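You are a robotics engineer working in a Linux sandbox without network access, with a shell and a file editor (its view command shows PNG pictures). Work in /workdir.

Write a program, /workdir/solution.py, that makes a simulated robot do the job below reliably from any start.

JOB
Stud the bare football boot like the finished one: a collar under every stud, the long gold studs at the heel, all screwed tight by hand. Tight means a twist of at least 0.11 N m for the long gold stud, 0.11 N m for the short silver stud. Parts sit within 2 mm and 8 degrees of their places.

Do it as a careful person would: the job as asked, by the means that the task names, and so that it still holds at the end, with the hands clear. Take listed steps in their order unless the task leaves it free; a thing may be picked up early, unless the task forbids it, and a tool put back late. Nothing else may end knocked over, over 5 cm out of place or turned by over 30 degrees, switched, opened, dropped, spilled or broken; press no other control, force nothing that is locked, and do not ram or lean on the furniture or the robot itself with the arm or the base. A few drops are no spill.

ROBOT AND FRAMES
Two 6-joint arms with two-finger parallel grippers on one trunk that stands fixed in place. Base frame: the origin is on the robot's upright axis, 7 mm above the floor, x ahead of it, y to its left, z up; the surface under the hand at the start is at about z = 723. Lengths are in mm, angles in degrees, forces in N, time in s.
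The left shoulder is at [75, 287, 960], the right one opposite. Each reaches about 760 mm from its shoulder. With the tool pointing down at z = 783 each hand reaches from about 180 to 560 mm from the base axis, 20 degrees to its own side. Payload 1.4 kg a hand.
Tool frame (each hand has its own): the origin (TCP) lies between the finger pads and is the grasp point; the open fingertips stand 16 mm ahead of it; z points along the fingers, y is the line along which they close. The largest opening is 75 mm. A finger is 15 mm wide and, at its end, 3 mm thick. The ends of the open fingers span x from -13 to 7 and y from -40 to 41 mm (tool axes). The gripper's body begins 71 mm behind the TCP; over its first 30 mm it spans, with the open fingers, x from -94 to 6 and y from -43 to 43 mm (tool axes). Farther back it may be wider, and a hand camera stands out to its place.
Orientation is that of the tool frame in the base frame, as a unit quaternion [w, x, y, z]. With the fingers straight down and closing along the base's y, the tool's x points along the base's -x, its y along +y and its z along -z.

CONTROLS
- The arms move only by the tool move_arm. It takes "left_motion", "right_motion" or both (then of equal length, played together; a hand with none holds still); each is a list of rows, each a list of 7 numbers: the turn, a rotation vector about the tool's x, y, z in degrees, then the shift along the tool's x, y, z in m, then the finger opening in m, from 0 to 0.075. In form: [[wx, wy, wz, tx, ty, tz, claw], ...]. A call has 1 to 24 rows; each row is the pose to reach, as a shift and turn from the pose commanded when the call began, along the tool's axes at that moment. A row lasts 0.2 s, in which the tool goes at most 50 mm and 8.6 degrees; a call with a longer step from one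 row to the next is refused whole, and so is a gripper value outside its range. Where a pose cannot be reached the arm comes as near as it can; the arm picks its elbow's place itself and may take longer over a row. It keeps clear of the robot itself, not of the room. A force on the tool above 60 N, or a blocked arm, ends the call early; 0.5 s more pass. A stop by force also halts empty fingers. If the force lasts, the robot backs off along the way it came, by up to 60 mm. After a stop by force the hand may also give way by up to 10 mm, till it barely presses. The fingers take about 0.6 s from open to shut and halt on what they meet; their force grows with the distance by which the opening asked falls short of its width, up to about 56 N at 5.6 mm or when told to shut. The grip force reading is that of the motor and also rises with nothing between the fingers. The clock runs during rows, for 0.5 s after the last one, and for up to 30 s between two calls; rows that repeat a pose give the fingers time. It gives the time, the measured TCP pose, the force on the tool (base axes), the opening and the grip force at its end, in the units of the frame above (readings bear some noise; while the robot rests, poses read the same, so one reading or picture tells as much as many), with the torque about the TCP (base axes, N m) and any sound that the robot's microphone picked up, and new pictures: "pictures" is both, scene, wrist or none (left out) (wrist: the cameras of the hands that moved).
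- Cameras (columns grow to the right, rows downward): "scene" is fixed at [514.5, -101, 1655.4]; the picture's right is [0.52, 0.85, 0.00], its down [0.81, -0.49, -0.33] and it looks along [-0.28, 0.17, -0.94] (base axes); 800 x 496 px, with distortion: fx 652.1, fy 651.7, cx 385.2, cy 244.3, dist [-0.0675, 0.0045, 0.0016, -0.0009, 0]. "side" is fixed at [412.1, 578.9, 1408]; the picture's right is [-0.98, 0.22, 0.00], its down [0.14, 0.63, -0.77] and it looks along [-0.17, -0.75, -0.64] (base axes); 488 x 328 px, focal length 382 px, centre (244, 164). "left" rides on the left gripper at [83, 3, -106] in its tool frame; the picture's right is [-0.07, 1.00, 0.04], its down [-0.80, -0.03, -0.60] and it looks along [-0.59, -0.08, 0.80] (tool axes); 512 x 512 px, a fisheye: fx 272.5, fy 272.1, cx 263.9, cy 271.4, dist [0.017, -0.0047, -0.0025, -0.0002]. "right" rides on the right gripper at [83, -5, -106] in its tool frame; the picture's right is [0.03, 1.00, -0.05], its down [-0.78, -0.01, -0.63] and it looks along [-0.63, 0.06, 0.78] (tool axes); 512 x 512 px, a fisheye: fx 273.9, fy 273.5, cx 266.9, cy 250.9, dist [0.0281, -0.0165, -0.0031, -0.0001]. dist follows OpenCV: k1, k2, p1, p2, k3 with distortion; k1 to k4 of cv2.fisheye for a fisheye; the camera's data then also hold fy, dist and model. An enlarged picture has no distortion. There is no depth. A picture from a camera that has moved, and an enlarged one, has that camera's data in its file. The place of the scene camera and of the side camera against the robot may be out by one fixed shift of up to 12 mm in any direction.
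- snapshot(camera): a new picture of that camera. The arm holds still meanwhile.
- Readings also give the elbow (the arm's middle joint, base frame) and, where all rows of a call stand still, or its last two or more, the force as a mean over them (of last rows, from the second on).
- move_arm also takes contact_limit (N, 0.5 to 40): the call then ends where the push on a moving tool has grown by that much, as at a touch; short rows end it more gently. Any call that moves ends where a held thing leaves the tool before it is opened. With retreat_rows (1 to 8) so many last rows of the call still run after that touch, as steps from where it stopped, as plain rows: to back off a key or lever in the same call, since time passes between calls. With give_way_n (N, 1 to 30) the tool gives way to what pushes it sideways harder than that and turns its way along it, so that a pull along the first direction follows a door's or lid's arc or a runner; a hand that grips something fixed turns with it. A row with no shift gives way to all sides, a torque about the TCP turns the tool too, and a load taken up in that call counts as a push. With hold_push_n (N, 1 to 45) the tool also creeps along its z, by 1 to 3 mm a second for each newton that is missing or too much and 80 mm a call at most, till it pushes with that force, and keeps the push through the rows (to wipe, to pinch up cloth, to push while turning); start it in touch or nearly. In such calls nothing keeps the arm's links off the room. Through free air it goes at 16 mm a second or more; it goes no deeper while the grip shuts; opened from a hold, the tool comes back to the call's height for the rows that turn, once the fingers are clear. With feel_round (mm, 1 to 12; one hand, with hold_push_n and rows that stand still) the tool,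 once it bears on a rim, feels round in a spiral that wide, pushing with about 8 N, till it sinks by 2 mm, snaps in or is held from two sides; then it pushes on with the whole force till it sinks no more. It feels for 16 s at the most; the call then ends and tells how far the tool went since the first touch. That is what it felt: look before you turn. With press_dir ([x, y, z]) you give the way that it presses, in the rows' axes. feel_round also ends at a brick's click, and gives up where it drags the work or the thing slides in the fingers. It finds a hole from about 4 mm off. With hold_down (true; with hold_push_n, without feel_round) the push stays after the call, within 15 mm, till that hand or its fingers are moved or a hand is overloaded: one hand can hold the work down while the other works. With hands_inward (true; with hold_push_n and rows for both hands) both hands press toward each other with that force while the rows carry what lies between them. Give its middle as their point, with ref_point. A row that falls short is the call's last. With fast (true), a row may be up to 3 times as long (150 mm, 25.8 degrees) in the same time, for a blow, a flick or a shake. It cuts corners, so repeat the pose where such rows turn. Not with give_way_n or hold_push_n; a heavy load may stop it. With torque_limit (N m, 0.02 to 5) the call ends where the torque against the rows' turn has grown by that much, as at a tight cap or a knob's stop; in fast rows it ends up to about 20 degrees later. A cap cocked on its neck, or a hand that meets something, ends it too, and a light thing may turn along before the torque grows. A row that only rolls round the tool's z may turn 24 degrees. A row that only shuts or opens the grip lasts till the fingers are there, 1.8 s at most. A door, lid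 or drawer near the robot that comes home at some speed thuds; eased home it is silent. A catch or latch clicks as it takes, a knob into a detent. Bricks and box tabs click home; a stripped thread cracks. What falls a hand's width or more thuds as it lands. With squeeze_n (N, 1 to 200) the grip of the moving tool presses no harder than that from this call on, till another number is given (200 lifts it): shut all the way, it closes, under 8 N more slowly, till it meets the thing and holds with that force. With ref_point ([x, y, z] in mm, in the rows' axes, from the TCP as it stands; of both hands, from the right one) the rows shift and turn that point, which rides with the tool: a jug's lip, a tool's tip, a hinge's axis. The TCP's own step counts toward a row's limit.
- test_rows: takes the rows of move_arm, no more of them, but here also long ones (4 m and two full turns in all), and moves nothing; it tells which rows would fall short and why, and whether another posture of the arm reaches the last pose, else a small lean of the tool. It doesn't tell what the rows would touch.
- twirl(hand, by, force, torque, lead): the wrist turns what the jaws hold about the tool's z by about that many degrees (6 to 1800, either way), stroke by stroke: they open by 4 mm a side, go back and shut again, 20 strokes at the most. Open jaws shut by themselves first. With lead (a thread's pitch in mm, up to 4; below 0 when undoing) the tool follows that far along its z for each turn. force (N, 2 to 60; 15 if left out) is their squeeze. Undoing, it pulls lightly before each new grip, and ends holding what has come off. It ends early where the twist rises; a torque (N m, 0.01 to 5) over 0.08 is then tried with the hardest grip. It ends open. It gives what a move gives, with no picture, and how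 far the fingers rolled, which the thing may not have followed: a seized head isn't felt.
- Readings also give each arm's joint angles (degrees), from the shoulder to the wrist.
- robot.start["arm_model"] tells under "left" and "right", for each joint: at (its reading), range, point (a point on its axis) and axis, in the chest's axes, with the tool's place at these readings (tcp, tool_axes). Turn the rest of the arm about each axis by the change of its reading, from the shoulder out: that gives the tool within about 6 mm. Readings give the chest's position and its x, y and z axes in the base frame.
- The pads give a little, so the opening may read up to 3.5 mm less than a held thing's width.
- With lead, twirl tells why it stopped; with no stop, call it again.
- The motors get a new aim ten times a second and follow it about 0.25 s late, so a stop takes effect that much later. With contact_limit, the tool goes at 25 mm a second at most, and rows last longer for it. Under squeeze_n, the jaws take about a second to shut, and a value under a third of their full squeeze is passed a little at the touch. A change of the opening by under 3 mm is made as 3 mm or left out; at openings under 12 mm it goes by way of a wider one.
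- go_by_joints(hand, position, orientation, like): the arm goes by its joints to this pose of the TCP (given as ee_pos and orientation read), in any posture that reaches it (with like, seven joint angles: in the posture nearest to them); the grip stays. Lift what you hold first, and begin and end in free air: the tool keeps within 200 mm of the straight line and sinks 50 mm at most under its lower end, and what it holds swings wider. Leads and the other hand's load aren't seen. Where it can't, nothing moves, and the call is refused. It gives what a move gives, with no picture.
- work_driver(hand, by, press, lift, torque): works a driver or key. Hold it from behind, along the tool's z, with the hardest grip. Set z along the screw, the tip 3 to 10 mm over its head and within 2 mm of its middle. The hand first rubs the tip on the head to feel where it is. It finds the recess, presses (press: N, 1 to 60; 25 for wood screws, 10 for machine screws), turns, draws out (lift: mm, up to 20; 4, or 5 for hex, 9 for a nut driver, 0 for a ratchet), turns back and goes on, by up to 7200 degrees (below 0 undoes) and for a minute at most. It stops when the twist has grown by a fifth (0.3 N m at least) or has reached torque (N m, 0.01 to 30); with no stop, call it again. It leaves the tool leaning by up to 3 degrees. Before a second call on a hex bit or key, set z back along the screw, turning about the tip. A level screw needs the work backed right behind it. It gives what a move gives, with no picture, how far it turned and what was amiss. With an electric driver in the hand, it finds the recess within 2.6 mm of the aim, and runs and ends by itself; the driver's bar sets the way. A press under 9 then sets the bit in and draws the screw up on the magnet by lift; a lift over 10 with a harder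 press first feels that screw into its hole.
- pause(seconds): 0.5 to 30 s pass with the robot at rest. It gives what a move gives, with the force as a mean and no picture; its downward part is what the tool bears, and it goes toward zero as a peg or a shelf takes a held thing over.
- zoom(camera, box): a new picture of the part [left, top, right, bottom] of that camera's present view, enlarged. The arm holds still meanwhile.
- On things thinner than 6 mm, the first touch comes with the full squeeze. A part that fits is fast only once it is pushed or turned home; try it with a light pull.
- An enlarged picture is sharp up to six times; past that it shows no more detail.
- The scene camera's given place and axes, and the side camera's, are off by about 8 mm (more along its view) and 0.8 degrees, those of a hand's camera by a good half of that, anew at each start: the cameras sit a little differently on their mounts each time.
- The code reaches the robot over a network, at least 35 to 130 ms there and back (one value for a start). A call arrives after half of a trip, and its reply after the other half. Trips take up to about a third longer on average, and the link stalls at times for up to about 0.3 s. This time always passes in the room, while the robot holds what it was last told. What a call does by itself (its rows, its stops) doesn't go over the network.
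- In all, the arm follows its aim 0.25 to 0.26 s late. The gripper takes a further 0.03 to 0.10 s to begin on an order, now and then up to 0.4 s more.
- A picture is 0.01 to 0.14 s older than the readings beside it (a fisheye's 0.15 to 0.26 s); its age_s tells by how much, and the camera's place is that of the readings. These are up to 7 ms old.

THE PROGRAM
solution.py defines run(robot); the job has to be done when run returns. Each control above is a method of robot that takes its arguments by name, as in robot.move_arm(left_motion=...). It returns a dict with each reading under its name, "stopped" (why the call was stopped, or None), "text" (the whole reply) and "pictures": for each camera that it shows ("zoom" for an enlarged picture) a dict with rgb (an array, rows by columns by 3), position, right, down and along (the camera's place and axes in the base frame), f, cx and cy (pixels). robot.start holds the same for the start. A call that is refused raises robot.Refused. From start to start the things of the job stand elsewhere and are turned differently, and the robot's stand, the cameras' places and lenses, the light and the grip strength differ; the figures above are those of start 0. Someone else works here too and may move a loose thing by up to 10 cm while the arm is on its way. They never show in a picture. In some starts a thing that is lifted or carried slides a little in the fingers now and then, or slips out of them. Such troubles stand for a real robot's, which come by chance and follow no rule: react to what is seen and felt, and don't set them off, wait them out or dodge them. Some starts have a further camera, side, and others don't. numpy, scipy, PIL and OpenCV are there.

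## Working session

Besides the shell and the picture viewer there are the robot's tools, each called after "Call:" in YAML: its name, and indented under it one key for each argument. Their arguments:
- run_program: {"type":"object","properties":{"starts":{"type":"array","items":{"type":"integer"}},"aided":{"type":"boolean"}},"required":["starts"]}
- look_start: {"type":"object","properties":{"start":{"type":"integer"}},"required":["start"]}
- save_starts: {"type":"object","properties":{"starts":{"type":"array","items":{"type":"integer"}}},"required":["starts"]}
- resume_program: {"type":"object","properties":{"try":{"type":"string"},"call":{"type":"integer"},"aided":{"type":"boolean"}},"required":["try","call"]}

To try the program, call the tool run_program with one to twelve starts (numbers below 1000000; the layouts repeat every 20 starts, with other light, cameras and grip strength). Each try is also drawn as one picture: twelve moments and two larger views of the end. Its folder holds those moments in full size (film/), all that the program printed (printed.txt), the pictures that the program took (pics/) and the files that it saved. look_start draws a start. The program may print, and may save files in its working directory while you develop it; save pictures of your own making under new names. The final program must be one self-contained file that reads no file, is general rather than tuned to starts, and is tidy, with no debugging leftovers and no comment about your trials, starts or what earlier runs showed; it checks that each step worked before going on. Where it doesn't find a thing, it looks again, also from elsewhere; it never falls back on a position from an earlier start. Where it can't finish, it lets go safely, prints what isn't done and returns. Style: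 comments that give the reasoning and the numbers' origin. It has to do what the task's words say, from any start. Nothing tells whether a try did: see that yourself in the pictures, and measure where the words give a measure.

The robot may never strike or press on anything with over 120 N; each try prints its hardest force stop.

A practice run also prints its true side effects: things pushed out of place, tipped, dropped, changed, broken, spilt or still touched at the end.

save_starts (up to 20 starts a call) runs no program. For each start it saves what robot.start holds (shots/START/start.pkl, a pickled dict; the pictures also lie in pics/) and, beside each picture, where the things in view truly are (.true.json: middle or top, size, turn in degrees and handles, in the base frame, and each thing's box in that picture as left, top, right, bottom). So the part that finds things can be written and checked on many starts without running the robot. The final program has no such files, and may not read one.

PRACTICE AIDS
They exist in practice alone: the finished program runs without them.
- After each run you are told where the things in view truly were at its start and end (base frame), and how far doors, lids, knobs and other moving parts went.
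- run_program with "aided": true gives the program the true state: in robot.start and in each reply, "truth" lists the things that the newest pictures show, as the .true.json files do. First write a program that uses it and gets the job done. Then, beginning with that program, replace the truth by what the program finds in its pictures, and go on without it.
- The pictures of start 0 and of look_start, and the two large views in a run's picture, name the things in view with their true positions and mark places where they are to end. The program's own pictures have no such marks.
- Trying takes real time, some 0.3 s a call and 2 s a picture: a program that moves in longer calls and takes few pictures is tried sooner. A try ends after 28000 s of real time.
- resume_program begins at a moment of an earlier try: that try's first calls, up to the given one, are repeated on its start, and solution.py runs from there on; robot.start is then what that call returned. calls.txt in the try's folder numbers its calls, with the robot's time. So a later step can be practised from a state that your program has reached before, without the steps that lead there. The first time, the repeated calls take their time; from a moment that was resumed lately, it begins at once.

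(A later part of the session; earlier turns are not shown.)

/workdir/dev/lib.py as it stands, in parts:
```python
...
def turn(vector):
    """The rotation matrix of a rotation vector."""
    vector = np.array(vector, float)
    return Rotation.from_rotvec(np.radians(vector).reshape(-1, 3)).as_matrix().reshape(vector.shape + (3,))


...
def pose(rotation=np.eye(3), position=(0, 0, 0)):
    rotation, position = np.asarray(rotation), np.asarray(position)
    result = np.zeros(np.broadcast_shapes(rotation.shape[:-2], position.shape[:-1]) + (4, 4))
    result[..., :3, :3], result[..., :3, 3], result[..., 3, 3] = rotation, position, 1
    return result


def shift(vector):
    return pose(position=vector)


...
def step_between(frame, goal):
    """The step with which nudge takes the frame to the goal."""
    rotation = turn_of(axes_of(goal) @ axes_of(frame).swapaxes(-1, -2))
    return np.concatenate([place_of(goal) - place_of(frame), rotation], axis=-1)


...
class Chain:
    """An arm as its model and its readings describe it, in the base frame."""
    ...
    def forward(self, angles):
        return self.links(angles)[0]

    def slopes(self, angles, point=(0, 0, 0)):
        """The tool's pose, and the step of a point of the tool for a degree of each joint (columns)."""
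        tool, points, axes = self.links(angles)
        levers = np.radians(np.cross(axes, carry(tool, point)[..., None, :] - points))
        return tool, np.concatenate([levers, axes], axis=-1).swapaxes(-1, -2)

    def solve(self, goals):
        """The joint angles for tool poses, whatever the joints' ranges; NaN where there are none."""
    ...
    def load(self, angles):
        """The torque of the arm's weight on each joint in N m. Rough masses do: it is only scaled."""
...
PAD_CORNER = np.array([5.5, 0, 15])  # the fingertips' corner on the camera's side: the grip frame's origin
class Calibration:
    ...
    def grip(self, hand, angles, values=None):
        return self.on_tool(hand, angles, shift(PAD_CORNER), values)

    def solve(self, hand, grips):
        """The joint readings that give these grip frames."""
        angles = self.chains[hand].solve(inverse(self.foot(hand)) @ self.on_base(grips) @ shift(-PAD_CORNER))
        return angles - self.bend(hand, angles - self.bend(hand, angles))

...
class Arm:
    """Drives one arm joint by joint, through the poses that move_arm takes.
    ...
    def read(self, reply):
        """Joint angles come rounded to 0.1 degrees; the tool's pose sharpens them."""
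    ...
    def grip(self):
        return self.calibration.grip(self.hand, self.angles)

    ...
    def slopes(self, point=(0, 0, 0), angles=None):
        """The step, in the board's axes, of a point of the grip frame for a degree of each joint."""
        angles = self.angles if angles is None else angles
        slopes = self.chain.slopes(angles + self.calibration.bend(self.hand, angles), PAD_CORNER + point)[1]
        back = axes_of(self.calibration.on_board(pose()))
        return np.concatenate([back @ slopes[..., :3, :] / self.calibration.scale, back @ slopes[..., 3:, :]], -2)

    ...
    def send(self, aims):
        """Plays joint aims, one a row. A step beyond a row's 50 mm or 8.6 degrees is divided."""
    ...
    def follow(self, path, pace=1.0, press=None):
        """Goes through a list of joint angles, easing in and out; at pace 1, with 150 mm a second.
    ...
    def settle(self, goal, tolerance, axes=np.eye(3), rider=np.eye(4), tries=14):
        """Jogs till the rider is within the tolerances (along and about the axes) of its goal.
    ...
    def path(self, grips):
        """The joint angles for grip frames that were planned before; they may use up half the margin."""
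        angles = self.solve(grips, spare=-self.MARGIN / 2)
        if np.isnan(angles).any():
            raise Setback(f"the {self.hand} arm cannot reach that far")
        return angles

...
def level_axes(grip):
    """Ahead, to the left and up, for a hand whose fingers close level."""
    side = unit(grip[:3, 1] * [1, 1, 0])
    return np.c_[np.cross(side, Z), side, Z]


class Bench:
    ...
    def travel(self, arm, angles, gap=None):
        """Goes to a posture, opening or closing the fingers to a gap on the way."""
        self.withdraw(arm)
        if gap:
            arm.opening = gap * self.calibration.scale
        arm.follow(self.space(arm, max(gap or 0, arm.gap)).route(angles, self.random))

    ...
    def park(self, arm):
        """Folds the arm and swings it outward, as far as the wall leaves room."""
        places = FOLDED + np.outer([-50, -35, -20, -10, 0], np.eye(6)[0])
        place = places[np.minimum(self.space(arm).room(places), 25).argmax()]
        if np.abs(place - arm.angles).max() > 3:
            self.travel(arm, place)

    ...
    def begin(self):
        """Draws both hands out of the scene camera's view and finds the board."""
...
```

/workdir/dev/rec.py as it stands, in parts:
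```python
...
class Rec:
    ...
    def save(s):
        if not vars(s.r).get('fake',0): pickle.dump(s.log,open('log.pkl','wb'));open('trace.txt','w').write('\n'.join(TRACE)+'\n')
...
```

```bash
cd /workdir && cat > dev/ik.py <<'E'
# per move call: measured joints, the joints of every row's pose, and the aim that the force reading implies
from u2 import *
class R: pass
def calls(n,hand='right'):
    L=pickle.load(open(f'/workdir/runs/{n}/log.pkl','rb'));st=L[0][2];ch=Chain(st['arm_model'][hand],np.round(st['chest position']))
    a=Arm.__new__(Arm);a.hand,a.chain=hand,ch;a.angles=a.anchor=ch.zero;a.calibration=R();a.calibration.moved=lambda *x:None;a.PLAY=np.zeros(6);a.read(st);aim=a.measured;out=[]
    for k,(name,kw,o,_) in enumerate(L):
        if isinstance(o,str): continue
        if name=='go_by_joints' and kw['hand']==hand:
            w,*v=kw['orientation'];aim=pose(Rotation.from_quat([*v,w]).as_matrix(),kw['position']);a.read(o)
        if name=='move_arm' and hand+'_motion' in kw:
            r=np.array(kw[hand+'_motion']);T=aim@pose(turn(r[:,:3]),r[:,3:6]*1000);q0=a.angles;a.read(o);last=aim;aim=a.measured if o['stopped'] or 'out of reach' in o['text'] else T[-1]
            J=ch.slopes(a.angles)[1];tau=np.degrees(J[:3]).T@o[hand+'_contact_force']/1000+J[3:].T@o[hand+'_moment']
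            out.append(dict(k=k,T=T,last=last,q0=q0,q=a.angles,pull=-tau/Arm.STIFFNESS,t=o['time']))
    Q=ch.solve(np.concatenate([c['T'] for c in out]));i=0
    for c in out: c['Q']=Q[i:i+len(c['T'])];i+=len(c['T'])
    return ch,out
def cached(n,hand='right'):
    f=f'/workdir/runs/{n}/ik_{hand}.pkl'
    if not os.path.exists(f): pickle.dump(calls(n,hand),open(f,'wb'))
    return pickle.load(open(f,'rb'))
if __name__=='__main__':
    for c in cached(sys.argv[1])[1]:
        if int(sys.argv[2])<=c['k']<=int(sys.argv[3]): print(c['k'],len(c['T']),'kick',(c['Q'][0]-c['q0'])[1:5].round(1),'moved',(c['q']-c['q0'])[1:4].round(1),'meant',(c['Q'][-1]-c['q'])[1:4].round(1),'pull',c['pull'][1:4].round(1),'resid',(c['pull']-c['Q'][-1]+c['q'])[1:4].round(1))
E
S="s/ +/ /g; s/\[ /[/g; s/ \]/]/g; s/([ [-])0\./\1./g"; dev/py dev/ik.py 038_start93 840 880 | sed -E "$S"; dev/py dev/ik.py 038_start86 526 566 | sed -E "$S"
```

```text
842 6 kick [-1.8 -.7 .1 -.2] moved [-.4 .6 -.1] meant [. -1.3 .2] pull [2.2 2.7 14.5] resid [2.2 4. 14.3]
845 9 kick [2. -.7 .1 -1.7] moved [.6 .1 -.1] meant [. -.8 .3] pull [-.5 -.7 -4.] resid [-.5 .1 -4.2]
846 2 kick [-3. -.7 .1 -.1] moved [-.2 -.1 .] meant [.3 -.6 .1] pull [.5 1. 6.6] resid [.3 1.6 6.5]
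847 2 kick [.2 -.6 .1 -.1] moved [-. .1 -.] meant [.2 -.7 .1] pull [-.8 -.8 -3.3] resid [-1. -.1 -3.4]
848 8 kick [.2 -.7 -1. 1.3] moved [-. -. -1.5] meant [.2 -.6 .3] pull [-.4 -.3 -.8] resid [-.6 .4 -1.1]
849 2 kick [3.2 -.6 .2 -2.4] moved [.1 . .] meant [.1 -.7 .2] pull [-.2 -.2 -1.2] resid [-.4 .4 -1.3]
852 2 kick [-3.1 -.7 .2 2.7] moved [-.5 .7 -.2] meant [.6 -1.3 .3] pull [1.4 2.3 13.6] resid [.9 3.6 13.3]
853 2 kick [.2 -2.5 -1.9 -.1] moved [-.1 .3 -.4] meant [.3 -1.1 .4] pull [-.8 -1.2 -6.9] resid [-1.1 -.1 -7.3]
854 2 kick [.2 -3.1 .2 -.1] moved [.1 -.2 .] meant [.1 -.7 .1] pull [.9 1.6 10.3] resid [.8 2.3 10.1]
855 2 kick [.1 -2.9 .1 -.1] moved [. -. -.] meant [.1 -.7 .1] pull [.3 1. 7.7] resid [.1 1.8 7.6]
856 2 kick [.1 -3.1 .1 -.1] moved [-. . .] meant [.2 -.8 .1] pull [.6 1.4 9.2] resid [.4 2.1 9.1]
857 2 kick [.2 -3.3 .1 -.1] moved [. -. -.] meant [.1 -.7 .1] pull [.7 1.7 11.4] resid [.6 2.4 11.2]
858 2 kick [.1 -3.7 .1 -.1] moved [-.1 .6 -.5] meant [.2 -1.4 .7] pull [.4 .6 3.6] resid [.2 2. 3.]
861 2 kick [.2 -.7 1.6 1.9] moved [.1 .6 -.6] meant [.1 -1.3 .9] pull [1.4 2.3 14.2] resid [1.3 3.6 13.3]
862 2 kick [-3.3 -.7 .2 -.1] moved [-.4 .9 -.7] meant [.3 -1.6 .9] pull [-1. -.8 -2.6] resid [-1.4 .8 -3.5]
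863 2 kick [-3.6 -.7 .2 -.1] moved [-. -. -.] meant [-.1 -.7 .2] pull [.4 1.6 11.5] resid [.5 2.3 11.3]
864 2 kick [-3.7 -.7 .2 -2.] moved [-. .1 -.1] meant [-. -.7 .2] pull [1. 2. 12.5] resid [1. 2.7 12.3]
865 2 kick [-3.9 -.7 .2 -2.3] moved [-.8 1.9 -1.7] meant [.8 -2.6 1.8] pull [-.5 .3 3.9] resid [-1.3 2.9 2.1]
866 2 kick [.2 -2.9 .2 -.1] moved [-.2 .6 -.7] meant [.4 -1.4 .9] pull [1.3 2.7 16.2] resid [.9 4.1 15.3]
867 2 kick [-3.5 -.7 .2 -2.7] moved [-.8 1.8 -1.7] meant [.8 -2.5 1.9] pull [-.6 .2 3.4] resid [-1.3 2.7 1.5]
868 2 kick [.2 -3.2 .2 -.1] moved [.1 -. -.1] meant [.1 -.8 .3] pull [1.3 2.3 13.3] resid [1.2 3.1 13.]
869 2 kick [-3.5 -.7 .2 -3.] moved [-.1 .1 -.1] meant [-. -.8 .2] pull [-.1 .2 1.8] resid [-. 1. 1.6]
872 8 kick [-1.7 -.7 .2 -.1] moved [-.1 -.1 .1] meant [-.8 -.6 .1] pull [.1 1.6 12.2] resid [.9 2.2 12.1]
875 8 kick [-1.7 -.6 .1 -.1] moved [-.1 .1 -.1] meant [-.8 -.8 .2] pull [.8 2.4 15.2] resid [1.7 3.1 15.]
878 8 kick [-1.7 -.7 .2 -.1] moved [-.1 .2 -.2] meant [-.8 -.9 .3] pull [-1. .2 4.8] resid [-.2 1.1 4.5]
526 13 kick [-2.8 4.3 -2.8 4.] moved [-.5 1.2 -.9] meant [.8 -. 1.5] pull [-.1 -.8 -7.] resid [-.9 -.8 -8.5]
527 1 kick [.8 -. 1.5 -.8] moved [-. . .3] meant [.8 -.1 1.2] pull [-.2 -.6 -4.6] resid [-1. -.5 -5.8]
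528 13 kick [-2.6 2.6 -2.4 -3.3] moved [-. 1.1 -.5] meant [.4 -1.4 .7] pull [.9 1.6 10.3] resid [.5 2.9 9.6]
531 2 kick [. -3. .1 -.1] moved [-. -. -.] meant [.1 -.5 .1] pull [.6 1.3 9.] resid [.6 1.7 8.8]
532 2 kick [. -3.3 .1 -.1] moved [.1 -. .] meant [-. -.4 .1] pull [.2 .5 3.3] resid [.2 .9 3.2]
533 2 kick [-. -3.5 .1 -.1] moved [-.1 . .] meant [. -.5 .1] pull [.9 1.2 7.7] resid [.8 1.7 7.6]
534 2 kick [. -3.7 .1 -.1] moved [-. .2 -.1] meant [.1 -.7 .2] pull [1.2 1.9 12.2] resid [1.1 2.6 12.]
535 2 kick [. -4. .1 -.1] moved [. .2 .1] meant [. -.7 .1] pull [.4 .9 6.7] resid [.3 1.7 6.7]
536 2 kick [. -3.7 .1 -.1] moved [-. . .] meant [. -.5 .1] pull [.1 .9 7.] resid [.1 1.3 6.9]
537 2 kick [-3.2 -.3 -1.8 -.1] moved [-. -.1 .] meant [-.1 -.3 -.] pull [-.7 -1. -5.7] resid [-.7 -.7 -5.7]
538 2 kick [. -4.3 .1 -1.7] moved [. -1.2 -.] meant [. .6 .1] pull [1.6 2. 11.6] resid [1.6 1.4 11.5]
539 2 kick [. 1.8 .1 -.1] moved [-.1 1.4 -.] meant [.1 -1.5 .1] pull [.2 .9 7.2] resid [.1 2.5 7.1]
540 3 kick [1.4 -.5 1.3 -.1] moved [.2 . .6] meant [-.1 -.4 -.3] pull [1.1 1.4 8.2] resid [1.2 1.8 8.5]
541 2 kick [-. -4.7 .1 -.1] moved [. -.8 .] meant [-.1 -. .1] pull [.4 .7 4.1] resid [.5 .7 4.]
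542 2 kick [-. -3.8 -2.2 -.1] moved [-. -.4 -.1] meant [-. -.1 .1] pull [-.2 -. .7] resid [-.2 . .6]
543 1 kick [-. -.1 .1 -.1] moved [. . -.1] meant [-. -.1 .2] pull [-. . .4] resid [. .1 .2]
544 13 kick [-2.8 3.9 -2.6 3.9] moved [-.3 .5 -.2] meant [.9 -1. 1.6] pull [1.1 1.6 10.2] resid [.2 2.6 8.5]
545 1 kick [.9 -1. 1.6 -.5] moved [.1 -.1 .8] meant [.8 -.9 .8] pull [-.7 -.9 -5.7] resid [-1.5 -.1 -6.5]
546 13 kick [-2.6 1.7 -2.7 -3.] moved [1. -.7 .2] meant [-.6 -.3 -.4] pull [.8 1.8 12.7] resid [1.4 2. 13.2]
549 2 kick [-.1 -4.4 3.4 -2.] moved [. .2 .1] meant [-.1 -1. .3] pull [.2 .7 5.2] resid [.3 1.7 4.9]
550 6 kick [-.1 -1.9 1.7 -1.5] moved [.1 -1.2 1.4] meant [-.1 -1.1 .] pull [-1. -.8 -3.9] resid [-.8 .3 -3.9]
551 2 kick [-.1 -4.6 .1 -.1] moved [.1 -2.1 .1] meant [-.1 1.3 -.1] pull [-.1 -.5 -3.9] resid [. -1.8 -3.8]
552 2 kick [-.1 1.6 .1 -.1] moved [. .3 -.] meant [-.1 -.5 .1] pull [-.7 -.9 -5.9] resid [-.7 -.4 -5.9]
553 2 kick [3.3 -.4 3.1 -.1] moved [.4 -.1 .6] meant [-.3 -.3 -.3] pull [-1.1 -1.6 -10.3] resid [-.8 -1.2 -10.]
554 2 kick [-.1 -3.4 .1 -.1] moved [-.1 .1 -.1] meant [.1 -.6 .1] pull [.6 1.2 8.5] resid [.5 1.8 8.4]
555 2 kick [-. -3.6 .1 -.2] moved [.1 -.9 .1] meant [-.1 .4 -.] pull [-.1 .1 .9] resid [. -.3 .9]
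556 2 kick [-.1 2.1 .1 -.1] moved [.1 -. .5] meant [-.2 -.1 -.4] pull [-2.1 -2.6 -16.1] resid [-1.9 -2.5 -15.7]
557 2 kick [-.1 1.7 .1 -.1] moved [-.1 -.6 .] meant [. .3 .] pull [-.2 -.1 .2] resid [-.2 -.4 .2]
558 2 kick [-. 2.3 .1 -.1] moved [. .2 -.] meant [-. -.4 .1] pull [-1. -.7 -2.2] resid [-1. -.3 -2.3]
559 2 kick [3.2 -.4 2.2 -.2] moved [.6 -1.3 1.1] meant [-.5 .9 -1.] pull [-1.3 -2.1 -14.7] resid [-.7 -2.9 -13.7]
560 2 kick [-.1 2.5 .1 -.2] moved [-.1 -.4 .1] meant [-. .3 -.1] pull [-1.1 -1.2 -6.9] resid [-1.1 -1.5 -6.8]
561 2 kick [-. 2.8 .1 -.2] moved [-.1 .4 -.] meant [.1 -.5 .1] pull [-.6 -.6 -3.3] resid [-.7 -.1 -3.4]
562 2 kick [3.1 -.4 .1 -.2] moved [.2 . .] meant [-.1 -.4 .1] pull [-.9 -.8 -4.4] resid [-.8 -.5 -4.5]
563 2 kick [-.1 2.7 .1 -.1] moved [. .1 .] meant [-.1 -.3 .] pull [-1. -1.5 -9.7] resid [-1. -1.1 -9.8]
564 2 kick [-.1 2.5 .1 -.1] moved [-. 1.1 -.2] meant [-. -1.4 .3] pull [-1.7 -2. -12.3] resid [-1.7 -.6 -12.6]
565 2 kick [-. -3.2 .1 -.1] moved [-. -2.1 .4] meant [. 1.6 -.3] pull [1.7 1.8 10.1] resid [1.7 .2 10.5]
566 3 kick [-2.2 1.4 -1.9 -.7] moved [-.6 .3 -.7] meant [.5 -.6 .5] pull [-.3 -.6 -4.8] resid [-.8 -. -5.4]
```

```bash
cd /workdir && cat > /tmp/a.py <<'E'
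from ik import *
names=[f.split('/')[-1] for f in sorted(glob.glob('/workdir/runs/03[68]_*'))]
rows=[]
for i,n in enumerate(names):
    for h in ('right','left'):
        ch,C=cached(n,h)
        for c in C:
            if len(c['T'])==2:
                d=c['Q'][0]-c['Q'][1]
                if np.isfinite(d).all(): rows.append(np.r_[i,c['k'],c['q0'],d,c['q']-c['q0'],c['Q'][1]-c['q0']])
A=np.array(rows);np.save('/tmp/kicks.npy',A);print(A.shape)
q,d,m=A[:,2:8],A[:,8:14],A[:,14:20]
sel=(np.abs(d[:,2])<.4)
print('elbow not kicked: share with |elbow moved|>0.3; rows elbow, cols |q5-90|')
for lo,hi in ((30,42),(42,48),(48,54),(54,60),(60,70),(70,90),(90,160)):
    o=''
    for a,b in ((0,20),(20,35),(35,45),(45,55),(55,80)):
        s=sel&(q[:,2]>lo)&(q[:,2]<=hi)&(np.abs(q[:,4]-90)>=a)&(np.abs(q[:,4]-90)<b)
        o+=' %4d %.2f |'%(s.sum(),(np.abs(m[s,2])>.3).mean() if s.any() else 0)
    print(lo,hi,o)
E
timeout 550 dev/py /tmp/a.py
```

```text
(7341, 26)
elbow not kicked: share with |elbow moved|>0.3; rows elbow, cols |q5-90|
30 42     9 1.00 |   43 0.19 |    0 0.00 |    0 0.00 |    0 0.00 |
42 48     0 0.00 |   20 0.15 |    0 0.00 |    4 0.50 |    0 0.00 |
48 54    68 0.10 |  185 0.12 |   95 0.22 |   46 0.33 |   17 0.35 |
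54 60   112 0.11 |  267 0.05 |  108 0.14 |   39 0.18 |   52 0.12 |
60 70   220 0.03 |  271 0.03 |  298 0.05 |    0 0.00 |    0 0.00 |
70 90   422 0.02 |  202 0.03 |  238 0.01 |    3 0.00 |    7 0.00 |
90 160  1192 0.00 |  862 0.00 |  147 0.01 |   32 0.00 |    0 0.00 |
```

```bash
cd /workdir && cat > /tmp/a.py <<'E'
from ik import *
A=np.load('/tmp/kicks.npy');q,d,m,r=A[:,2:8],A[:,8:14],A[:,14:20],A[:,20:26]
ch=cached('038_start93')[0]
s=(np.abs(d[:,2])<.4)&(q[:,2]<56)
X=np.c_[d[s],np.ones(s.sum())];c=np.linalg.lstsq(X,m[s,2],rcond=None)[0];print(c,m[s,2].std(),(m[s,2]-X@c).std())
print(np.histogram(m[s,2],[-3,-1,-.6,-.3,-.15,.15,.3,.6,1,3])[0])
i=np.nonzero(s&(np.abs(m[:,2])>.45))[0]
for k in i[:60]: print(A[k,:2].astype(int),q[k,2:5].round(),d[k].round(1),m[k,1:5].round(1))
E
S="s/ +/ /g; s/\[ /[/g; s/ \]/]/g; s/([ [-])0\./\1./g; s/-\. /. /g"; timeout 550 dev/py /tmp/a.py | sed -E "$S"
```

```text
[-1.72e-01 -4.14e-02 -1.46e+08 -3.63e-03 -1.77e-02 -2.47e-02 8.85e-03] .43654072610162586 .4243549701933212
[13 14 41 42 456 37 27 14 7]
[1 834] [55. 54. 46.] [. 2.9 . -1.8 . .] [.5 -1. .4 -.]
[1 1435] [52. 57. 125.] [. -3. . . . -1.5] [. -.5 .2 .]
[2 395] [53. 42. 70.] [. 2.9 . -2. -2.7 -.] [-.1 .5 -.5 -.7]
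[3 1312] [49. 33. 61.] [. 3.3 . . -1.9 1.9] [.9 -.5 .4 -.6]
[3 1381] [50. 33. 61.] [. -3.4 . . . -1.7] [-1.1 .8 -.1 .]
[3 1612] [55. 31. 59.] [. 3.3 . 1. -1.3 -.] [.6 -.8 .6 .]
[6 372] [50. 13. 56.] [. 3.1 . . . 1.8] [-.1 .6 . -.]
[6 511] [39. 24. 57.] [. 3. . . . 2.] [.4 -1.1 .7 .]
[6 886] [44. 22. 57.] [. -3. . 2.4 3.3 -1.3] [-.6 .5 .2 1.2]
[6 891] [40. 23. 57.] [. . . -2.3 . .] [.1 .5 -1.2 .]
[6 900] [41. 23. 57.] [. . . -2.1 -1.2 -1.2] [-.1 .5 -.5 .]
[6 1075] [55. 53. 86.] [. 2.8 . .5 . -.] [1. -1. .5 .]
[6 1076] [54. 54. 87.] [. 2.6 . 1.6 . .] [.8 -1.5 1.3 -.]
[6 1582] [51. 26. 60.] [. -3.2 . 2. . .] [-.1 .5 .2 -.]
[6 1840] [50. 48. 92.] [. 3.2 . 1.1 . 1.5] [. .7 . .1]
[6 1842] [51. 47. 92.] [. -3.2 . . . 1.8] [-.4 .8 -.3 -.]
[6 2040] [53. 25. 59.] [. . . -1.8 -2. .] [. .6 -.1 -.6]
[6 2680] [55. 64. 74.] [. 2.6 . . 1.5 -2.2] [.5 -.7 .5 .2]
[12 773] [53. 54. 46.] [. . . 1.3 1.8 2.8] [. -.5 .7 .]
[12 834] [53. 55. 46.] [. 3. . . . -1.8] [.2 -.7 .6 -.]
[12 835] [52. 55. 46.] [. 3.1 . . . 1.7] [.8 -.5 .3 .]
[12 879] [53. 54. 46.] [. . . . -2. -.] [. -.9 .6 -.3]
[12 1057] [50. 59. 52.] [. . . 1.4 . -.] [. -.8 1. .]
[12 1104] [50. 60. 52.] [. 2.9 . . . -.] [.5 -.5 . -.]
[13 338] [54. 41. 68.] [. -3. . -1.8 . -1.7] [-1. 1.2 -1.3 .]
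[13 354] [52. 42. 69.] [. 3. . . -2.9 -.] [-.2 1.2 -.4 -1.]
[13 629] [55. 41. 69.] [. 3.1 . . -1.7 1.8] [. .7 . -.3]
[13 833] [49. 53. 35.] [. 3.1 . -3.5 . .] [1.2 -1.8 .7 -.]
[13 838] [52. 50. 35.] [. . . -2.6 . .] [.1 -.6 .6 .]
[13 871] [53. 48. 35.] [. . . -2.9 1.7 .] [.3 -1.8 1.3 .3]
[13 924] [53. 48. 35.] [. 2.7 . -3.8 -2.2 -.6] [.2 -.5 . -.3]
[13 925] [53. 48. 34.] [. 2.7 . . . -1.] [.2 -.7 1.4 .]
[13 927] [52. 49. 34.] [. 2.8 . . . -.7] [.1 -.8 1.5 -.]
[13 1168] [50. 55. 42.] [. 2.6 . 1.7 . 2.1] [.3 -.5 .8 .]
[13 1179] [49. 55. 42.] [. 2.6 . 1.8 . -.] [.2 -.5 .5 .]
[13 1205] [49. 55. 41.] [. 2.6 . . -1.9 -1.7] [.8 -.9 .7 -.1]
[13 1209] [48. 57. 41.] [. 3.1 . -1.4 -2.3 .] [.5 -.8 .7 -.3]
[13 1215] [47. 58. 40.] [. 3.1 . . . -1.2] [1.2 -.8 .4 .]
[14 1075] [50. 33. 61.] [. . . 2. . 2.1] [-.1 .5 . -.]
[14 1212] [50. 33. 61.] [. 3.5 . -2. -1.6 -.] [.9 -1.4 .1 -.1]
[14 1848] [56. 43. 30.] [. . . 1.1 . 2.7] [. -.9 1. -.]
[15 1417] [49. 57. 59.] [. 3.2 . . -1.1 2.4] [1. -.5 .1 -.]
[15 1985] [50. 42. 66.] [. 3.2 . . . 2.] [.8 -.6 .1 -.]
[15 2286] [49. 42. 66.] [. 3. . . . .] [.5 -.6 .3 .]
[15 2290] [49. 43. 66.] [. 3.2 . . . .] [.6 -.5 .3 .]
[15 2293] [48. 44. 66.] [. 2.7 . . . -1.1] [. -1.1 .4 -.]
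[18 807] [53. 80. 54.] [. 3.3 . -1.9 . -.] [.1 .7 -.4 -.]
[22 490] [41. 22. 58.] [. . . . -2.1 -.] [. .8 -.1 -.5]
[22 492] [42. 22. 57.] [. -2.9 . -1.9 . -1.6] [-.3 .5 -.1 .]
[22 497] [42. 21. 57.] [. -3.2 . . . 1.2] [. -.8 .5 .]
[22 559] [37. 25. 56.] [. 3.1 . 2. . .] [.6 -1.3 1.1 -.]
[22 1273] [52. 73. 67.] [. -3. . -.9 . -.] [.1 -1.5 .1 .]
[23 165] [32. 52. 91.] [. 3.6 . -2. . 1.6] [1.4 -1.5 -.5 .]
[23 168] [28. 54. 91.] [. 3.4 . . . 2.4] [1.2 -1.1 .2 -.]
[23 171] [28. 55. 91.] [. 2.9 . . . 2.4] [.3 -1.4 .3 -.1]
[23 180] [27. 56. 91.] [. -3.2 . . . .] [. -1.4 .4 -.1]
[23 182] [27. 57. 91.] [. 2.9 . . . 1.4] [.6 -.9 . .]
[23 184] [27. 56. 91.] [. -3.6 . . . -1.4] [-3.2 5.2 -2.1 .]
[23 185] [32. 54. 91.] [. 2.5 . -2.7 . 1.3] [.1 1.5 -2.2 -.]
[23 187] [33. 51. 91.] [. -3.4 . . . .] [-.3 .5 -.2 .]
```

```bash
cd /workdir && cat dev/build.py | head -40; cat > dev/e9.py <<'E'
def main(robot):
    b=Bench(robot);b.begin();a=b.arms['right'];b.park(b.arms['left'])
    q=np.array([6,50,48,37,42,-44.]);b.travel(a,q);a.follow([q],.3)
    rest=q+[0,-.1,-.2,0,0,0]
    def show(tag,L): print(tag,' '.join('%.1f/%.1f/%.1f'%tuple(x[1:4]) for x in L).replace('0.','.').replace('-.0','.0'))
    def rep(tag,n,f):
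        L=[]
        for i in range(n): f(i);L.append(a.angles-q)
        show(tag,L)
    E=np.eye(6)
    rep('still',10,lambda i:a.send([rest]))
    rep('roll',12,lambda i:a.send([rest+2*E[5],rest]))
    rep('yaw',12,lambda i:a.send([rest+2*E[4],rest]))
    rep('sh-',12,lambda i:a.send([rest-3*E[1],rest]))
    rep('sh+',12,lambda i:a.send([rest+3*E[1],rest]))
    rep('el-',12,lambda i:a.send([rest-3*E[2],rest]))
    rep('el+',12,lambda i:a.send([rest+3*E[2],rest]))
    rep('still',10,lambda i:a.send([rest]))
    rep('still6',6,lambda i:a.send([rest]*6))
E
python3 dev/build.py dev dev/e9.py
```

```text
import sys,glob,re
# usage: build.py final -> clean solution.py ; build.py dev [extra files] -> traced solution.py ; build.py lib -> only dev/lib.py
src=''.join(open(f).read() for f in sorted(glob.glob('/workdir/dev/src/*.py')))
clean=re.sub(r'(?m)^ *#P .*\n','',src).rstrip()+'\n'
open('/workdir/dev/lib.py','w').write(clean)
if sys.argv[1]=='final': open('/workdir/solution.py','w').write(clean)
if sys.argv[1]=='dev':
    dev=re.sub(r'(?m)^( *)#P ',r'\1',src).replace('def run(robot)','def main(robot)')
    open('/workdir/solution.py','w').write(dev+''.join(open(f).read() for f in ['/workdir/dev/rec.py']+sys.argv[2:]))
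```

Call:
run_program:
  starts: [93]
  aided: true

```text
start 93: the program ran to its end; ended at 115 s after 108 calls; force stops 0; side effects: none; picture: runs/039_start93/film.png
truly, at the start (base frame, mm): stud collar middle [424.0, 139.0, 751.0], turned -85.0 degrees; stud collar middle [429.0, 88.0, 751.0], turned -85.0 degrees; stud collar middle [434.0, 38.0, 751.0], turned -85.0 degrees; stud collar middle [475.0, 144.0, 751.0], turned -85.0 degrees; stud collar middle [480.0, 93.0, 751.0], turned -85.0 degrees; stud collar middle [484.0, 42.0, 751.0], turned -85.0 degrees; long gold stud middle [532.0, -35.0, 747.0], turned -141.0 degrees; long gold stud middle [436.0, -188.0, 747.0], turned 85.0 degrees; short silver stud middle [387.0, -133.0, 738.0], turned -141.0 degrees; short silver stud middle [495.0, -124.0, 747.0], turned -85.0 degrees; short silver stud middle [450.0, -165.0, 752.0], turned -130.0 degrees; short silver stud middle [440.0, -223.0, 747.0], turned -7.0 degrees; finished football boot middle [590.0, 192.0, 825.0], turned -85.0 degrees; bare football boot middle [617.0, -99.0, 815.0], turned -85.0 degrees; boot work board middle [535.0, 33.0, 743.0], turned -85.0 degrees
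truly, at the end (base frame, mm): stud collar middle [424.0, 139.0, 751.0], turned -85.0 degrees; stud collar middle [429.0, 88.0, 751.0], turned -85.0 degrees; stud collar middle [434.0, 38.0, 751.0], turned -85.0 degrees; stud collar middle [475.0, 144.0, 751.0], turned -85.0 degrees; stud collar middle [480.0, 93.0, 751.0], turned -85.0 degrees; stud collar middle [484.0, 42.0, 751.0], turned -85.0 degrees; long gold stud middle [532.0, -35.0, 747.0], turned -141.0 degrees; long gold stud middle [436.0, -188.0, 747.0], turned 85.0 degrees; short silver stud middle [387.0, -133.0, 738.0], turned -141.0 degrees; short silver stud middle [495.0, -124.0, 747.0], turned -85.0 degrees; short silver stud middle [450.0, -165.0, 752.0], turned -130.0 degrees; short silver stud middle [440.0, -223.0, 747.0], turned -7.0 degrees; bare football boot middle [617.0, -99.0, 815.0], turned -85.0 degrees; boot work board middle [535.0, 33.0, 743.0], turned -85.0 degrees; finished football boot middle [590.0, 192.0, 825.0], turned -85.0 degrees
still .3/-.6/.5 .3/-.6/.5 .3/-.6/.5 .3/-.6/.5 .3/-.6/.5 .3/-.6/.5 .3/-.6/.5 .3/-.6/.5 .3/-.6/.5 .3/-.6/.5
roll .3/-.6/.5 .3/-.7/.5 .4/.1/.0 .4/.1/.0 .4/.2/.0 .4/.1/.0 .4/.2/.0 .4/.1/.0 .4/.0/.0 .3/.2/-.1 .3/.1/-.1 .4/.0/.0
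yaw .4/.0/.0 .4/.0/.0 .4/.0/.0 .4/.0/.0 .4/.0/.0 .4/.0/.0 .4/.0/.0 .4/.0/.0 .4/.0/.0 .4/.0/.0 .4/.0/.0 .3/.1/.0
sh- .3/.1/-.1 .3/.0/-.1 -.7/1.0/-.3 -.8/1.2/-.4 -.9/-.2/-.4 -.9/-.6/-.3 -.6/-.8/-.1 -.6/-.9/.0 -.6/-.3/.0 -.6/-.3/.0 -.6/.1/.0 -.6/.3/.0
sh+ -.6/.3/.0 -.5/.4/.0 -.5/1.3/-.2 -.5/1.5/-.3 .2/.9/-.3 .2/.9/-.3 .3/.1/-.1 .3/.1/-.1 .9/-.7/.2 .9/-.7/.2 .9/-.6/.3 .9/-1.3/.5
el- .9/-2.5/.5 .8/.6/.0 .7/-.4/-.5 .7/-.1/-.5 .7/-.7/-.5 .7/-1.2/-.4 .7/-1.4/-.3 .7/-1.2/.2 .7/-.9/.2 .7/-.9/.2 .7/-1.7/.3 .7/-1.4/.4
el+ .6/-.1/.4 .7/1.1/.1 .7/.6/-.2 .7/.1/-.1 .7/1.2/-.2 .7/1.7/-.1 .5/2.2/-.6 .5/1.4/-.6 .5/1.2/-.5 .4/1.3/-.4 .4/-1.1/.5 .4/.4/.5
still .4/.4/.4 .4/.4/.4 .4/.4/.4 .4/.4/.4 .4/.4/.4 .4/.4/.4 .4/.4/.4 .4/.4/.4 .4/.4/.4 .4/.4/.4
still6 .4/.4/.4 .4/.4/.4 .4/.4/.4 .4/.4/.4 .4/.4/.4 .4/.4/.4
```

```bash
cd /workdir && cat > dev/e9.py <<'E'
def main(robot):
    b=Bench(robot);b.begin();a=b.arms['right'];b.park(b.arms['left'])
    q=np.array([6,53,42,37,42,-44.]);b.travel(a,q);a.follow([q],.3)
    rest=q+[0,-.1,-.2,0,0,0]
    def rep(tag,n,f):
        L=[]
        for i in range(n): f(i);L.append(a.angles-q)
        L=np.array(L);print(tag,L.std(0)[1:4],np.diff(L,axis=0).std(0)[1:4],' '.join('%d'%round(10*x) for x in L[:,2]))
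    E=np.eye(6);S=lambda i:(-1)**i
    rep('2 rows',24,lambda i:a.send([rest+S(i)*3*E[1],rest]))
    rep('3 rows',24,lambda i:a.send([rest+S(i)*3*E[1],rest,rest]))
    rep('6 rows',24,lambda i:a.send([rest+S(i)*3*E[1]]+[rest]*5))
    rep('then still',24,lambda i:a.send([rest+S(i//2)*3*E[1],rest] if i%2==0 else [rest]))
    rep('soft',24,lambda i:a.send([rest+S(i)*1.7*E[1]]*3+[rest]))
    rep('soft2',24,lambda i:a.send([rest+S(i)*1.7*E[1]]*3+[rest]*2))
    rep('one',24,lambda i:a.send([rest+S(i)*1.5*E[1]]))
    rep('tiny',24,lambda i:a.send([rest+S(i)*.2*E[1]]))
    rep('tiny2',24,lambda i:a.send([rest+S(i)*.5*E[1],rest]))
E
python3 dev/build.py dev dev/e9.py
```

```text
(no output)
```

Call:
run_program:
  starts: [93]
  aided: true

```text
start 93: the program ran to its end; ended at 264 s after 226 calls; force stops 0; side effects: none; picture: runs/040_start93/film.png
truly, at the start (base frame, mm): stud collar middle [424.0, 139.0, 751.0], turned -85.0 degrees; stud collar middle [429.0, 88.0, 751.0], turned -85.0 degrees; stud collar middle [434.0, 38.0, 751.0], turned -85.0 degrees; stud collar middle [475.0, 144.0, 751.0], turned -85.0 degrees; stud collar middle [480.0, 93.0, 751.0], turned -85.0 degrees; stud collar middle [484.0, 42.0, 751.0], turned -85.0 degrees; long gold stud middle [532.0, -35.0, 747.0], turned -141.0 degrees; long gold stud middle [436.0, -188.0, 747.0], turned 85.0 degrees; short silver stud middle [387.0, -133.0, 738.0], turned -141.0 degrees; short silver stud middle [495.0, -124.0, 747.0], turned -85.0 degrees; short silver stud middle [450.0, -165.0, 752.0], turned -130.0 degrees; short silver stud middle [440.0, -223.0, 747.0], turned -7.0 degrees; finished football boot middle [590.0, 192.0, 825.0], turned -85.0 degrees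; bare football boot middle [617.0, -99.0, 815.0], turned -85.0 degrees; boot work board middle [535.0, 33.0, 743.0], turned -85.0 degrees
truly, at the end (base frame, mm): stud collar middle [424.0, 139.0, 751.0], turned -85.0 degrees; stud collar middle [429.0, 88.0, 751.0], turned -85.0 degrees; stud collar middle [434.0, 38.0, 751.0], turned -85.0 degrees; stud collar middle [475.0, 144.0, 751.0], turned -85.0 degrees; stud collar middle [480.0, 93.0, 751.0], turned -85.0 degrees; stud collar middle [484.0, 42.0, 751.0], turned -85.0 degrees; long gold stud middle [532.0, -35.0, 747.0], turned -141.0 degrees; long gold stud middle [436.0, -188.0, 747.0], turned 85.0 degrees; short silver stud middle [387.0, -133.0, 738.0], turned -141.0 degrees; short silver stud middle [495.0, -124.0, 747.0], turned -85.0 degrees; short silver stud middle [450.0, -165.0, 752.0], turned -130.0 degrees; short silver stud middle [440.0, -223.0, 747.0], turned -7.0 degrees; bare football boot middle [617.0, -99.0, 815.0], turned -85.0 degrees; boot work board middle [535.0, 33.0, 743.0], turned -85.0 degrees; finished football boot middle [590.0, 192.0, 825.0], turned -85.0 degrees
2 rows [0.37 0.82 0.43] [0.31 0.66 0.34] -6 -4 6 11 11 11 5 -3 -16 -10 -14 -5 -2 11 -1 -4 -2 -6 -5 -5 -7 2 7 16
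3 rows [0.7  1.12 0.51] [0.66 0.86 0.2 ] 18 16 17 19 9 7 9 2 1 -7 -7 -9 14 15 -12 -19 -19 -8 -4 -5 -5 2 4 4
6 rows [0.56 0.89 0.24] [0.64 0.83 0.24] 13 14 9 8 0 1 -16 -16 -4 -3 -6 8 10 12 -4 -10 -2 -1 -1 0 1 -13 -15 4
then still [0.43 0.87 0.33] [0.4  0.69 0.17] 3 3 -1 2 3 3 8 8 -11 -11 -13 -13 -13 -13 -13 -14 -13 -13 6 11 0 0 -13 -13
soft [0.39 0.57 0.22] [0.53 0.63 0.17] -15 -9 -9 -10 5 -2 -6 -6 -3 -15 -6 -10 -11 -12 -9 -11 -12 -10 3 8 -4 -6 -6 -3
soft2 [0.54 0.74 0.38] [0.47 0.71 0.28] -2 12 10 5 4 1 -9 -11 -9 -15 -7 -7 -6 4 0 -2 -9 -4 -20 -5 -5 -7 -1 7
one [0.38 0.6  0.26] [0.29 0.6  0.22] 9 9 6 5 3 11 12 8 10 -7 4 2 6 6 7 -1 5 3 10 12 6 -7 -7 -8
tiny [0.04 0.47 0.11] [0.03 0.32 0.09] -9 -5 -4 -7 -7 -7 -6 -7 -6 -8 -1 -11 -7 -8 -7 -5 2 3 2 3 2 4 2 4
tiny2 [0.02 0.25 0.08] [0.01 0.14 0.04] 3 3 3 3 3 4 5 6 3 -1 -2 -1 -2 -1 -1 -1 -1 0 0 0 5 4 4 4
```

```bash
cd /workdir && cat > dev/e9.py <<'E'
MODE=dict(g=0,k=0,noel=0)
_send=Arm.send;_jog=Arm.jog;_best=Arm.best_step
def weak(s):
    J=np.linalg.inv(s.chain.slopes(s.angles)[1])*[1,1,1,.25,.25,.25];C=J@J.T;return C[2]/C[2,2]
def send(s,aims): _send(s,np.array(aims)-s.bias*weak(s)*(1 if MODE['all'] else np.eye(6)[2]))
def jog(s,step):
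    if np.abs(step).max()>1.8: _jog(s,step);s.bias*=.7;return
    step = step / max(1, np.abs(step).max() / 0.9)
    if step[1] * step[2] > 0:
        s.jog(step * [0, 0, 1, 0, 0, 0]);step[2] = 0
    q=s.angles;_jog(s,step.copy());e=(s.angles-q-step)[2];s.bias=MODE['k']*(s.bias+MODE['g']*e);EX.append(step_between(GOAL[0],s.grip)[2])
def best_step(self, error, slopes):
    if MODE['noel']: slopes=slopes*[1,1,np.abs(np.linalg.solve(slopes,error)[2])>2.5,1,1,1]
    return _best(self,error,slopes)
Arm.send,Arm.jog,Arm.best_step,Arm.bias=send,jog,best_step,0;EX=[];GOAL=[None];MODE['all']=0
def main(robot):
    b=Bench(robot);b.begin();a=b.arms['right'];b.park(b.arms['left'])
    q=np.array([6,53,42,30,50,-34.]);b.travel(a,q);a.follow([q],.3);g=GOAL[0]=a.calibration.grip('right',q)
    modes=[dict(g=0,k=0,noel=0,all=0),dict(g=1,k=.7,noel=0,all=1),dict(g=1,k=.7,noel=1,all=1),dict(g=0,k=0,noel=1,all=0),dict(g=1.3,k=.8,noel=1,all=0)];R=[[] for m in modes];K=[a.kick.copy() for m in modes]
    for i in range(30):
        for j,m in enumerate(modes):
            MODE.update(m);a.bias=0;a.kick=K[j];a.follow([q+[8,0,0,0,20,15],q+np.r_[0,b.random.normal(0,.2),0,b.random.normal(0,.5),0,0]],1.35);EX[:]=[0]
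            r=a.settle(g,[1,.8,1,2,2,3],level_axes(g));K[j]=a.kick;R[j].append((len(EX)-1,r>1,np.abs(EX).max(),np.abs(EX).max()>6))
    for m,r,k in zip(modes,R,K): print(m,np.mean(r,0),np.median(r,0)[0],k[:,1:3].ravel())
E
python3 dev/build.py dev dev/e9.py
```

```text
(no output)
```

Call:
run_program:
  starts: [93,86]
  aided: true

```text
start 93: the program ran to its end; ended at 1478 s after 1216 calls; force stops 0; side effects: none; picture: runs/041_start93/film.png
truly, at the start (base frame, mm): stud collar middle [424.0, 139.0, 751.0], turned -85.0 degrees; stud collar middle [429.0, 88.0, 751.0], turned -85.0 degrees; stud collar middle [434.0, 38.0, 751.0], turned -85.0 degrees; stud collar middle [475.0, 144.0, 751.0], turned -85.0 degrees; stud collar middle [480.0, 93.0, 751.0], turned -85.0 degrees; stud collar middle [484.0, 42.0, 751.0], turned -85.0 degrees; long gold stud middle [532.0, -35.0, 747.0], turned -141.0 degrees; long gold stud middle [436.0, -188.0, 747.0], turned 85.0 degrees; short silver stud middle [387.0, -133.0, 738.0], turned -141.0 degrees; short silver stud middle [495.0, -124.0, 747.0], turned -85.0 degrees; short silver stud middle [450.0, -165.0, 752.0], turned -130.0 degrees; short silver stud middle [440.0, -223.0, 747.0], turned -7.0 degrees; finished football boot middle [590.0, 192.0, 825.0], turned -85.0 degrees; bare football boot middle [617.0, -99.0, 815.0], turned -85.0 degrees; boot work board middle [535.0, 33.0, 743.0], turned -85.0 degrees
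truly, at the end (base frame, mm): stud collar middle [424.0, 139.0, 751.0], turned -85.0 degrees; stud collar middle [429.0, 88.0, 751.0], turned -85.0 degrees; stud collar middle [434.0, 38.0, 751.0], turned -85.0 degrees; stud collar middle [475.0, 144.0, 751.0], turned -85.0 degrees; stud collar middle [480.0, 93.0, 751.0], turned -85.0 degrees; stud collar middle [484.0, 42.0, 751.0], turned -85.0 degrees; long gold stud middle [532.0, -35.0, 747.0], turned -141.0 degrees; long gold stud middle [436.0, -188.0, 747.0], turned 85.0 degrees; short silver stud middle [387.0, -133.0, 738.0], turned -141.0 degrees; short silver stud middle [495.0, -124.0, 747.0], turned -85.0 degrees; short silver stud middle [450.0, -165.0, 752.0], turned -130.0 degrees; short silver stud middle [440.0, -223.0, 747.0], turned -7.0 degrees; bare football boot middle [617.0, -99.0, 815.0], turned -85.0 degrees; boot work board middle [535.0, 33.0, 743.0], turned -85.0 degrees; finished football boot middle [590.0, 192.0, 825.0], turned -85.0 degrees
{'g': 0, 'k': 0, 'noel': 0, 'all': 0} [7.53 0.27 8.78 0.6 ] 7.0 [ 1.37  0.54 -0.05  0.49]
{'g': 1, 'k': 0.7, 'noel': 0, 'all': 1} [6.47 0.03 8.18 0.73] 5.0 [ 1.25 -0.08  0.52  0.05]
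{'g': 1, 'k': 0.7, 'noel': 1, 'all': 1} [5.67 0.13 5.45 0.3 ] 4.0 [1.28 0.63 0.7  0.48]
{'g': 0, 'k': 0, 'noel': 1, 'all': 0} [6.73 0.17 7.37 0.43] 5.0 [0.98 0.86 0.62 0.75]
{'g': 1.3, 'k': 0.8, 'noel': 1, 'all': 0} [7.   0.23 8.18 0.47] 6.5 [0.84 0.3  0.67 0.38]

start 86: the program ran to its end; ended at 1165 s after 895 calls; force stops 0; side effects: none; picture: runs/041_start86/film.png
truly, at the start (base frame, mm): stud collar middle [422.0, 165.0, 746.0], turned -81.0 degrees; stud collar middle [431.0, 111.0, 746.0], turned -81.0 degrees; stud collar middle [439.0, 57.0, 746.0], turned -81.0 degrees; stud collar middle [476.0, 174.0, 746.0], turned -81.0 degrees; stud collar middle [484.0, 120.0, 746.0], turned -81.0 degrees; stud collar middle [493.0, 66.0, 746.0], turned -81.0 degrees; long gold stud middle [513.0, -22.0, 741.0], turned 36.0 degrees; long gold stud middle [586.0, -248.0, 741.0], turned -124.0 degrees; short silver stud middle [378.0, 61.0, 732.0], turned 61.0 degrees; short silver stud middle [525.0, -104.0, 741.0], turned -163.0 degrees; short silver stud middle [539.0, -155.0, 741.0], turned 140.0 degrees; short silver stud middle [548.0, -261.0, 741.0], turned -68.0 degrees; finished football boot middle [595.0, 234.0, 826.0], turned -81.0 degrees; boot work board middle [548.0, 60.0, 737.0], turned -81.0 degrees; bare football boot middle [645.0, -75.0, 814.0], turned -81.0 degrees
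truly, at the end (base frame, mm): stud collar middle [422.0, 165.0, 746.0], turned -81.0 degrees; stud collar middle [431.0, 111.0, 746.0], turned -81.0 degrees; stud collar middle [439.0, 57.0, 746.0], turned -81.0 degrees; stud collar middle [476.0, 174.0, 746.0], turned -81.0 degrees; stud collar middle [484.0, 120.0, 746.0], turned -81.0 degrees; stud collar middle [493.0, 66.0, 746.0], turned -81.0 degrees; long gold stud middle [513.0, -22.0, 741.0], turned 36.0 degrees; long gold stud middle [586.0, -248.0, 741.0], turned -124.0 degrees; short silver stud middle [378.0, 61.0, 732.0], turned 61.0 degrees; short silver stud middle [525.0, -104.0, 741.0], turned -163.0 degrees; short silver stud middle [539.0, -155.0, 741.0], turned 140.0 degrees; short silver stud middle [548.0, -261.0, 741.0], turned -68.0 degrees; bare football boot middle [645.0, -75.0, 814.0], turned -81.0 degrees; boot work board middle [548.0, 60.0, 737.0], turned -81.0 degrees; finished football boot middle [595.0, 234.0, 826.0], turned -81.0 degrees
{'g': 0, 'k': 0, 'noel': 0, 'all': 0} [4.73 0.07 4.42 0.27] 4.0 [0.79 1.77 1.43 0.36]
{'g': 1, 'k': 0.7, 'noel': 0, 'all': 1} [4.8  0.03 3.89 0.23] 3.0 [ 1.22  1.23  1.14 -0.03]
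{'g': 1, 'k': 0.7, 'noel': 1, 'all': 1} [5.13 0.   3.98 0.27] 4.5 [0.65 0.52 1.09 0.32]
{'g': 0, 'k': 0, 'noel': 1, 'all': 0} [4.3  0.07 3.71 0.23] 2.0 [0.7  0.73 1.29 0.38]
{'g': 1.3, 'k': 0.8, 'noel': 1, 'all': 0} [5.13 0.1  4.94 0.3 ] 3.0 [1.01 0.63 0.67 0.07]
```

```bash
cd /workdir && cat > dev/ik2.py <<'E'
from ik import *
ch,C=cached(sys.argv[1],*sys.argv[4:])
for c in C:
    if int(sys.argv[2])<=c['k']<=int(sys.argv[3]): print(c['k'],len(c['T']),'kick',(c['Q'][0]-c['Q'][-1]).round(1),'moved',(c['q']-c['q0']).round(1),step_between(ch.forward(c['q0'])@shift(PAD_CORNER),ch.forward(c['q'])@shift(PAD_CORNER))[:3].round(1),c['q'].round() if c['k']<int(sys.argv[2])+2 else '')
E
cat > dev/sq <<'E'
#!/bin/bash
sed -E 's/ +/ /g; s/\[ /[/g; s/ \]/]/g; s/([ [-])0\./\1./g; s/-\. /. /g'
E
chmod +x dev/sq; dev/py dev/ik2.py 038_start86 794 808 | dev/sq;  dev/py dev/ik2.py 038_start86 1981 1999 | dev/sq; dev/py dev/replay.py 038_start86 3 400 796 797 1974 1977 1982 1983
```

```text
795 7 kick [.1 -.6 -.7 1.2 . .9] moved [. 2.3 -.9 -2.1 . .7] [4.6 .6 -10.9] [11. 45. 110. 21. 115. -102.]
798 2 kick [. 2.8 . 1.9 . 1.4] moved [-.2 .1 . .3 . .1] [-1.6 -1.4 -.7] 
799 2 kick [. . . 1.7 -1.7 .] moved [. . . .7 -.2 -.] [-2.5 .2 -.6] 
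800 2 kick [. . . -1.5 -1.7 -1.5] moved [.1 . . -.3 -.2 -.5] [1.4 1.4 -.5] 
801 2 kick [. 3. . -1.7 . -.] moved [-.1 .6 . -.4 . -.] [-.9 -.7 -3.5] 
802 2 kick [. -2.2 . . . .] moved [.2 -.1 . . . .] [.4 1.3 .3] 
803 2 kick [. -2.4 . . . .] moved [-.1 . . . . -.] [.1 -.4 .1] 
804 2 kick [. . -2.3 . 1.5 2.5] moved [.1 . -.7 . .1 .9] [4. .8 2.3] 
805 2 kick [. . 1.6 1.8 . -.] moved [-.1 . . .7 . -.] [-2.3 -.7 -.4] 
806 2 kick [. . 1.8 . . -1.9] moved [-.1 . . -.1 . -.5] [.8 -.4 .1] 
807 2 kick [. . 2.1 . . -.] moved [.1 . .7 .1 . .1] [-5.4 -.3 -2.1] 
808 2 kick [. . -2.3 -1.1 . .] moved [-.1 . -1.1 -.2 . -.] [8.3 1.1 3.3] 
1981 8 kick [-.4 .5 .1 .2 .1 -.9] moved [-.7 1.5 .1 -2. -2. -.8] [3.2 2. -13.5] [24. 67. 52. 60. 80. -86.]
1984 6 kick [. . . . -.7 -1.6] moved [. . .4 -.1 -1. 3.4] [-5.4 1.3 -1.5] 
1985 6 kick [. -1.9 . .7 1. 1.3] moved [-.1 -1.1 .7 .2 .6 -3.3] [2.6 -1.9 5.9] 
1986 2 kick [. 3.5 . -2.2 -2. -.] moved [-.2 .6 . -.5 -.5 .] [-.2 .1 -5.4] 
1987 2 kick [. . -1.6 . -1.9 2.7] moved [. .1 -1.4 .4 -.3 .8] [4.2 3.1 5.5] 
1988 2 kick [. . 2.5 . . .] moved [. . .7 -.1 . -.] [-3.3 -1.7 -2.8] 
1989 2 kick [. 3.2 . .7 . .] moved [.1 .7 -.2 .3 . .] [-2.8 .1 -4.7] 
1990 2 kick [. -3.5 . . . .] moved [-.1 -.7 .1 -.1 . -.] [3. .2 5.6] 
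1991 2 kick [. 3. . . . 1.8] moved [.1 .3 .1 -.1 . .3] [-1.8 .2 -2.9] 
1992 2 kick [. . 2.3 -2. -1.2 -2.3] moved [. -.5 1.7 -1.2 -.1 -.8] [-1.5 -.2 -2.7] 
1993 2 kick [. . -1.5 . . -.] moved [. . . . . .] [.2 -.4 .] 
1994 2 kick [. . -1.8 . . -.] moved [. . . . . -.] [.1 -.1 .1] 
1995 2 kick [. . -2.1 . . -.] moved [.1 . . . . -.] [-.2 .5 .1] 
1996 2 kick [. . -2.3 . . -1.2] moved [. . . . . .] [. .1 -.1] 
1997 2 kick [. . -2.5 . . -.] moved [. . -.1 . . .] [.3 .3 .5] 
1998 2 kick [. . -2.7 . . -1.4] moved [. . -.6 . . -.1] [2.9 1.1 2.2] 
1999 2 kick [. . 2.1 . . .] moved [-.1 .1 -.1 .5 . -.] [-.9 -1.6 .1] 
```

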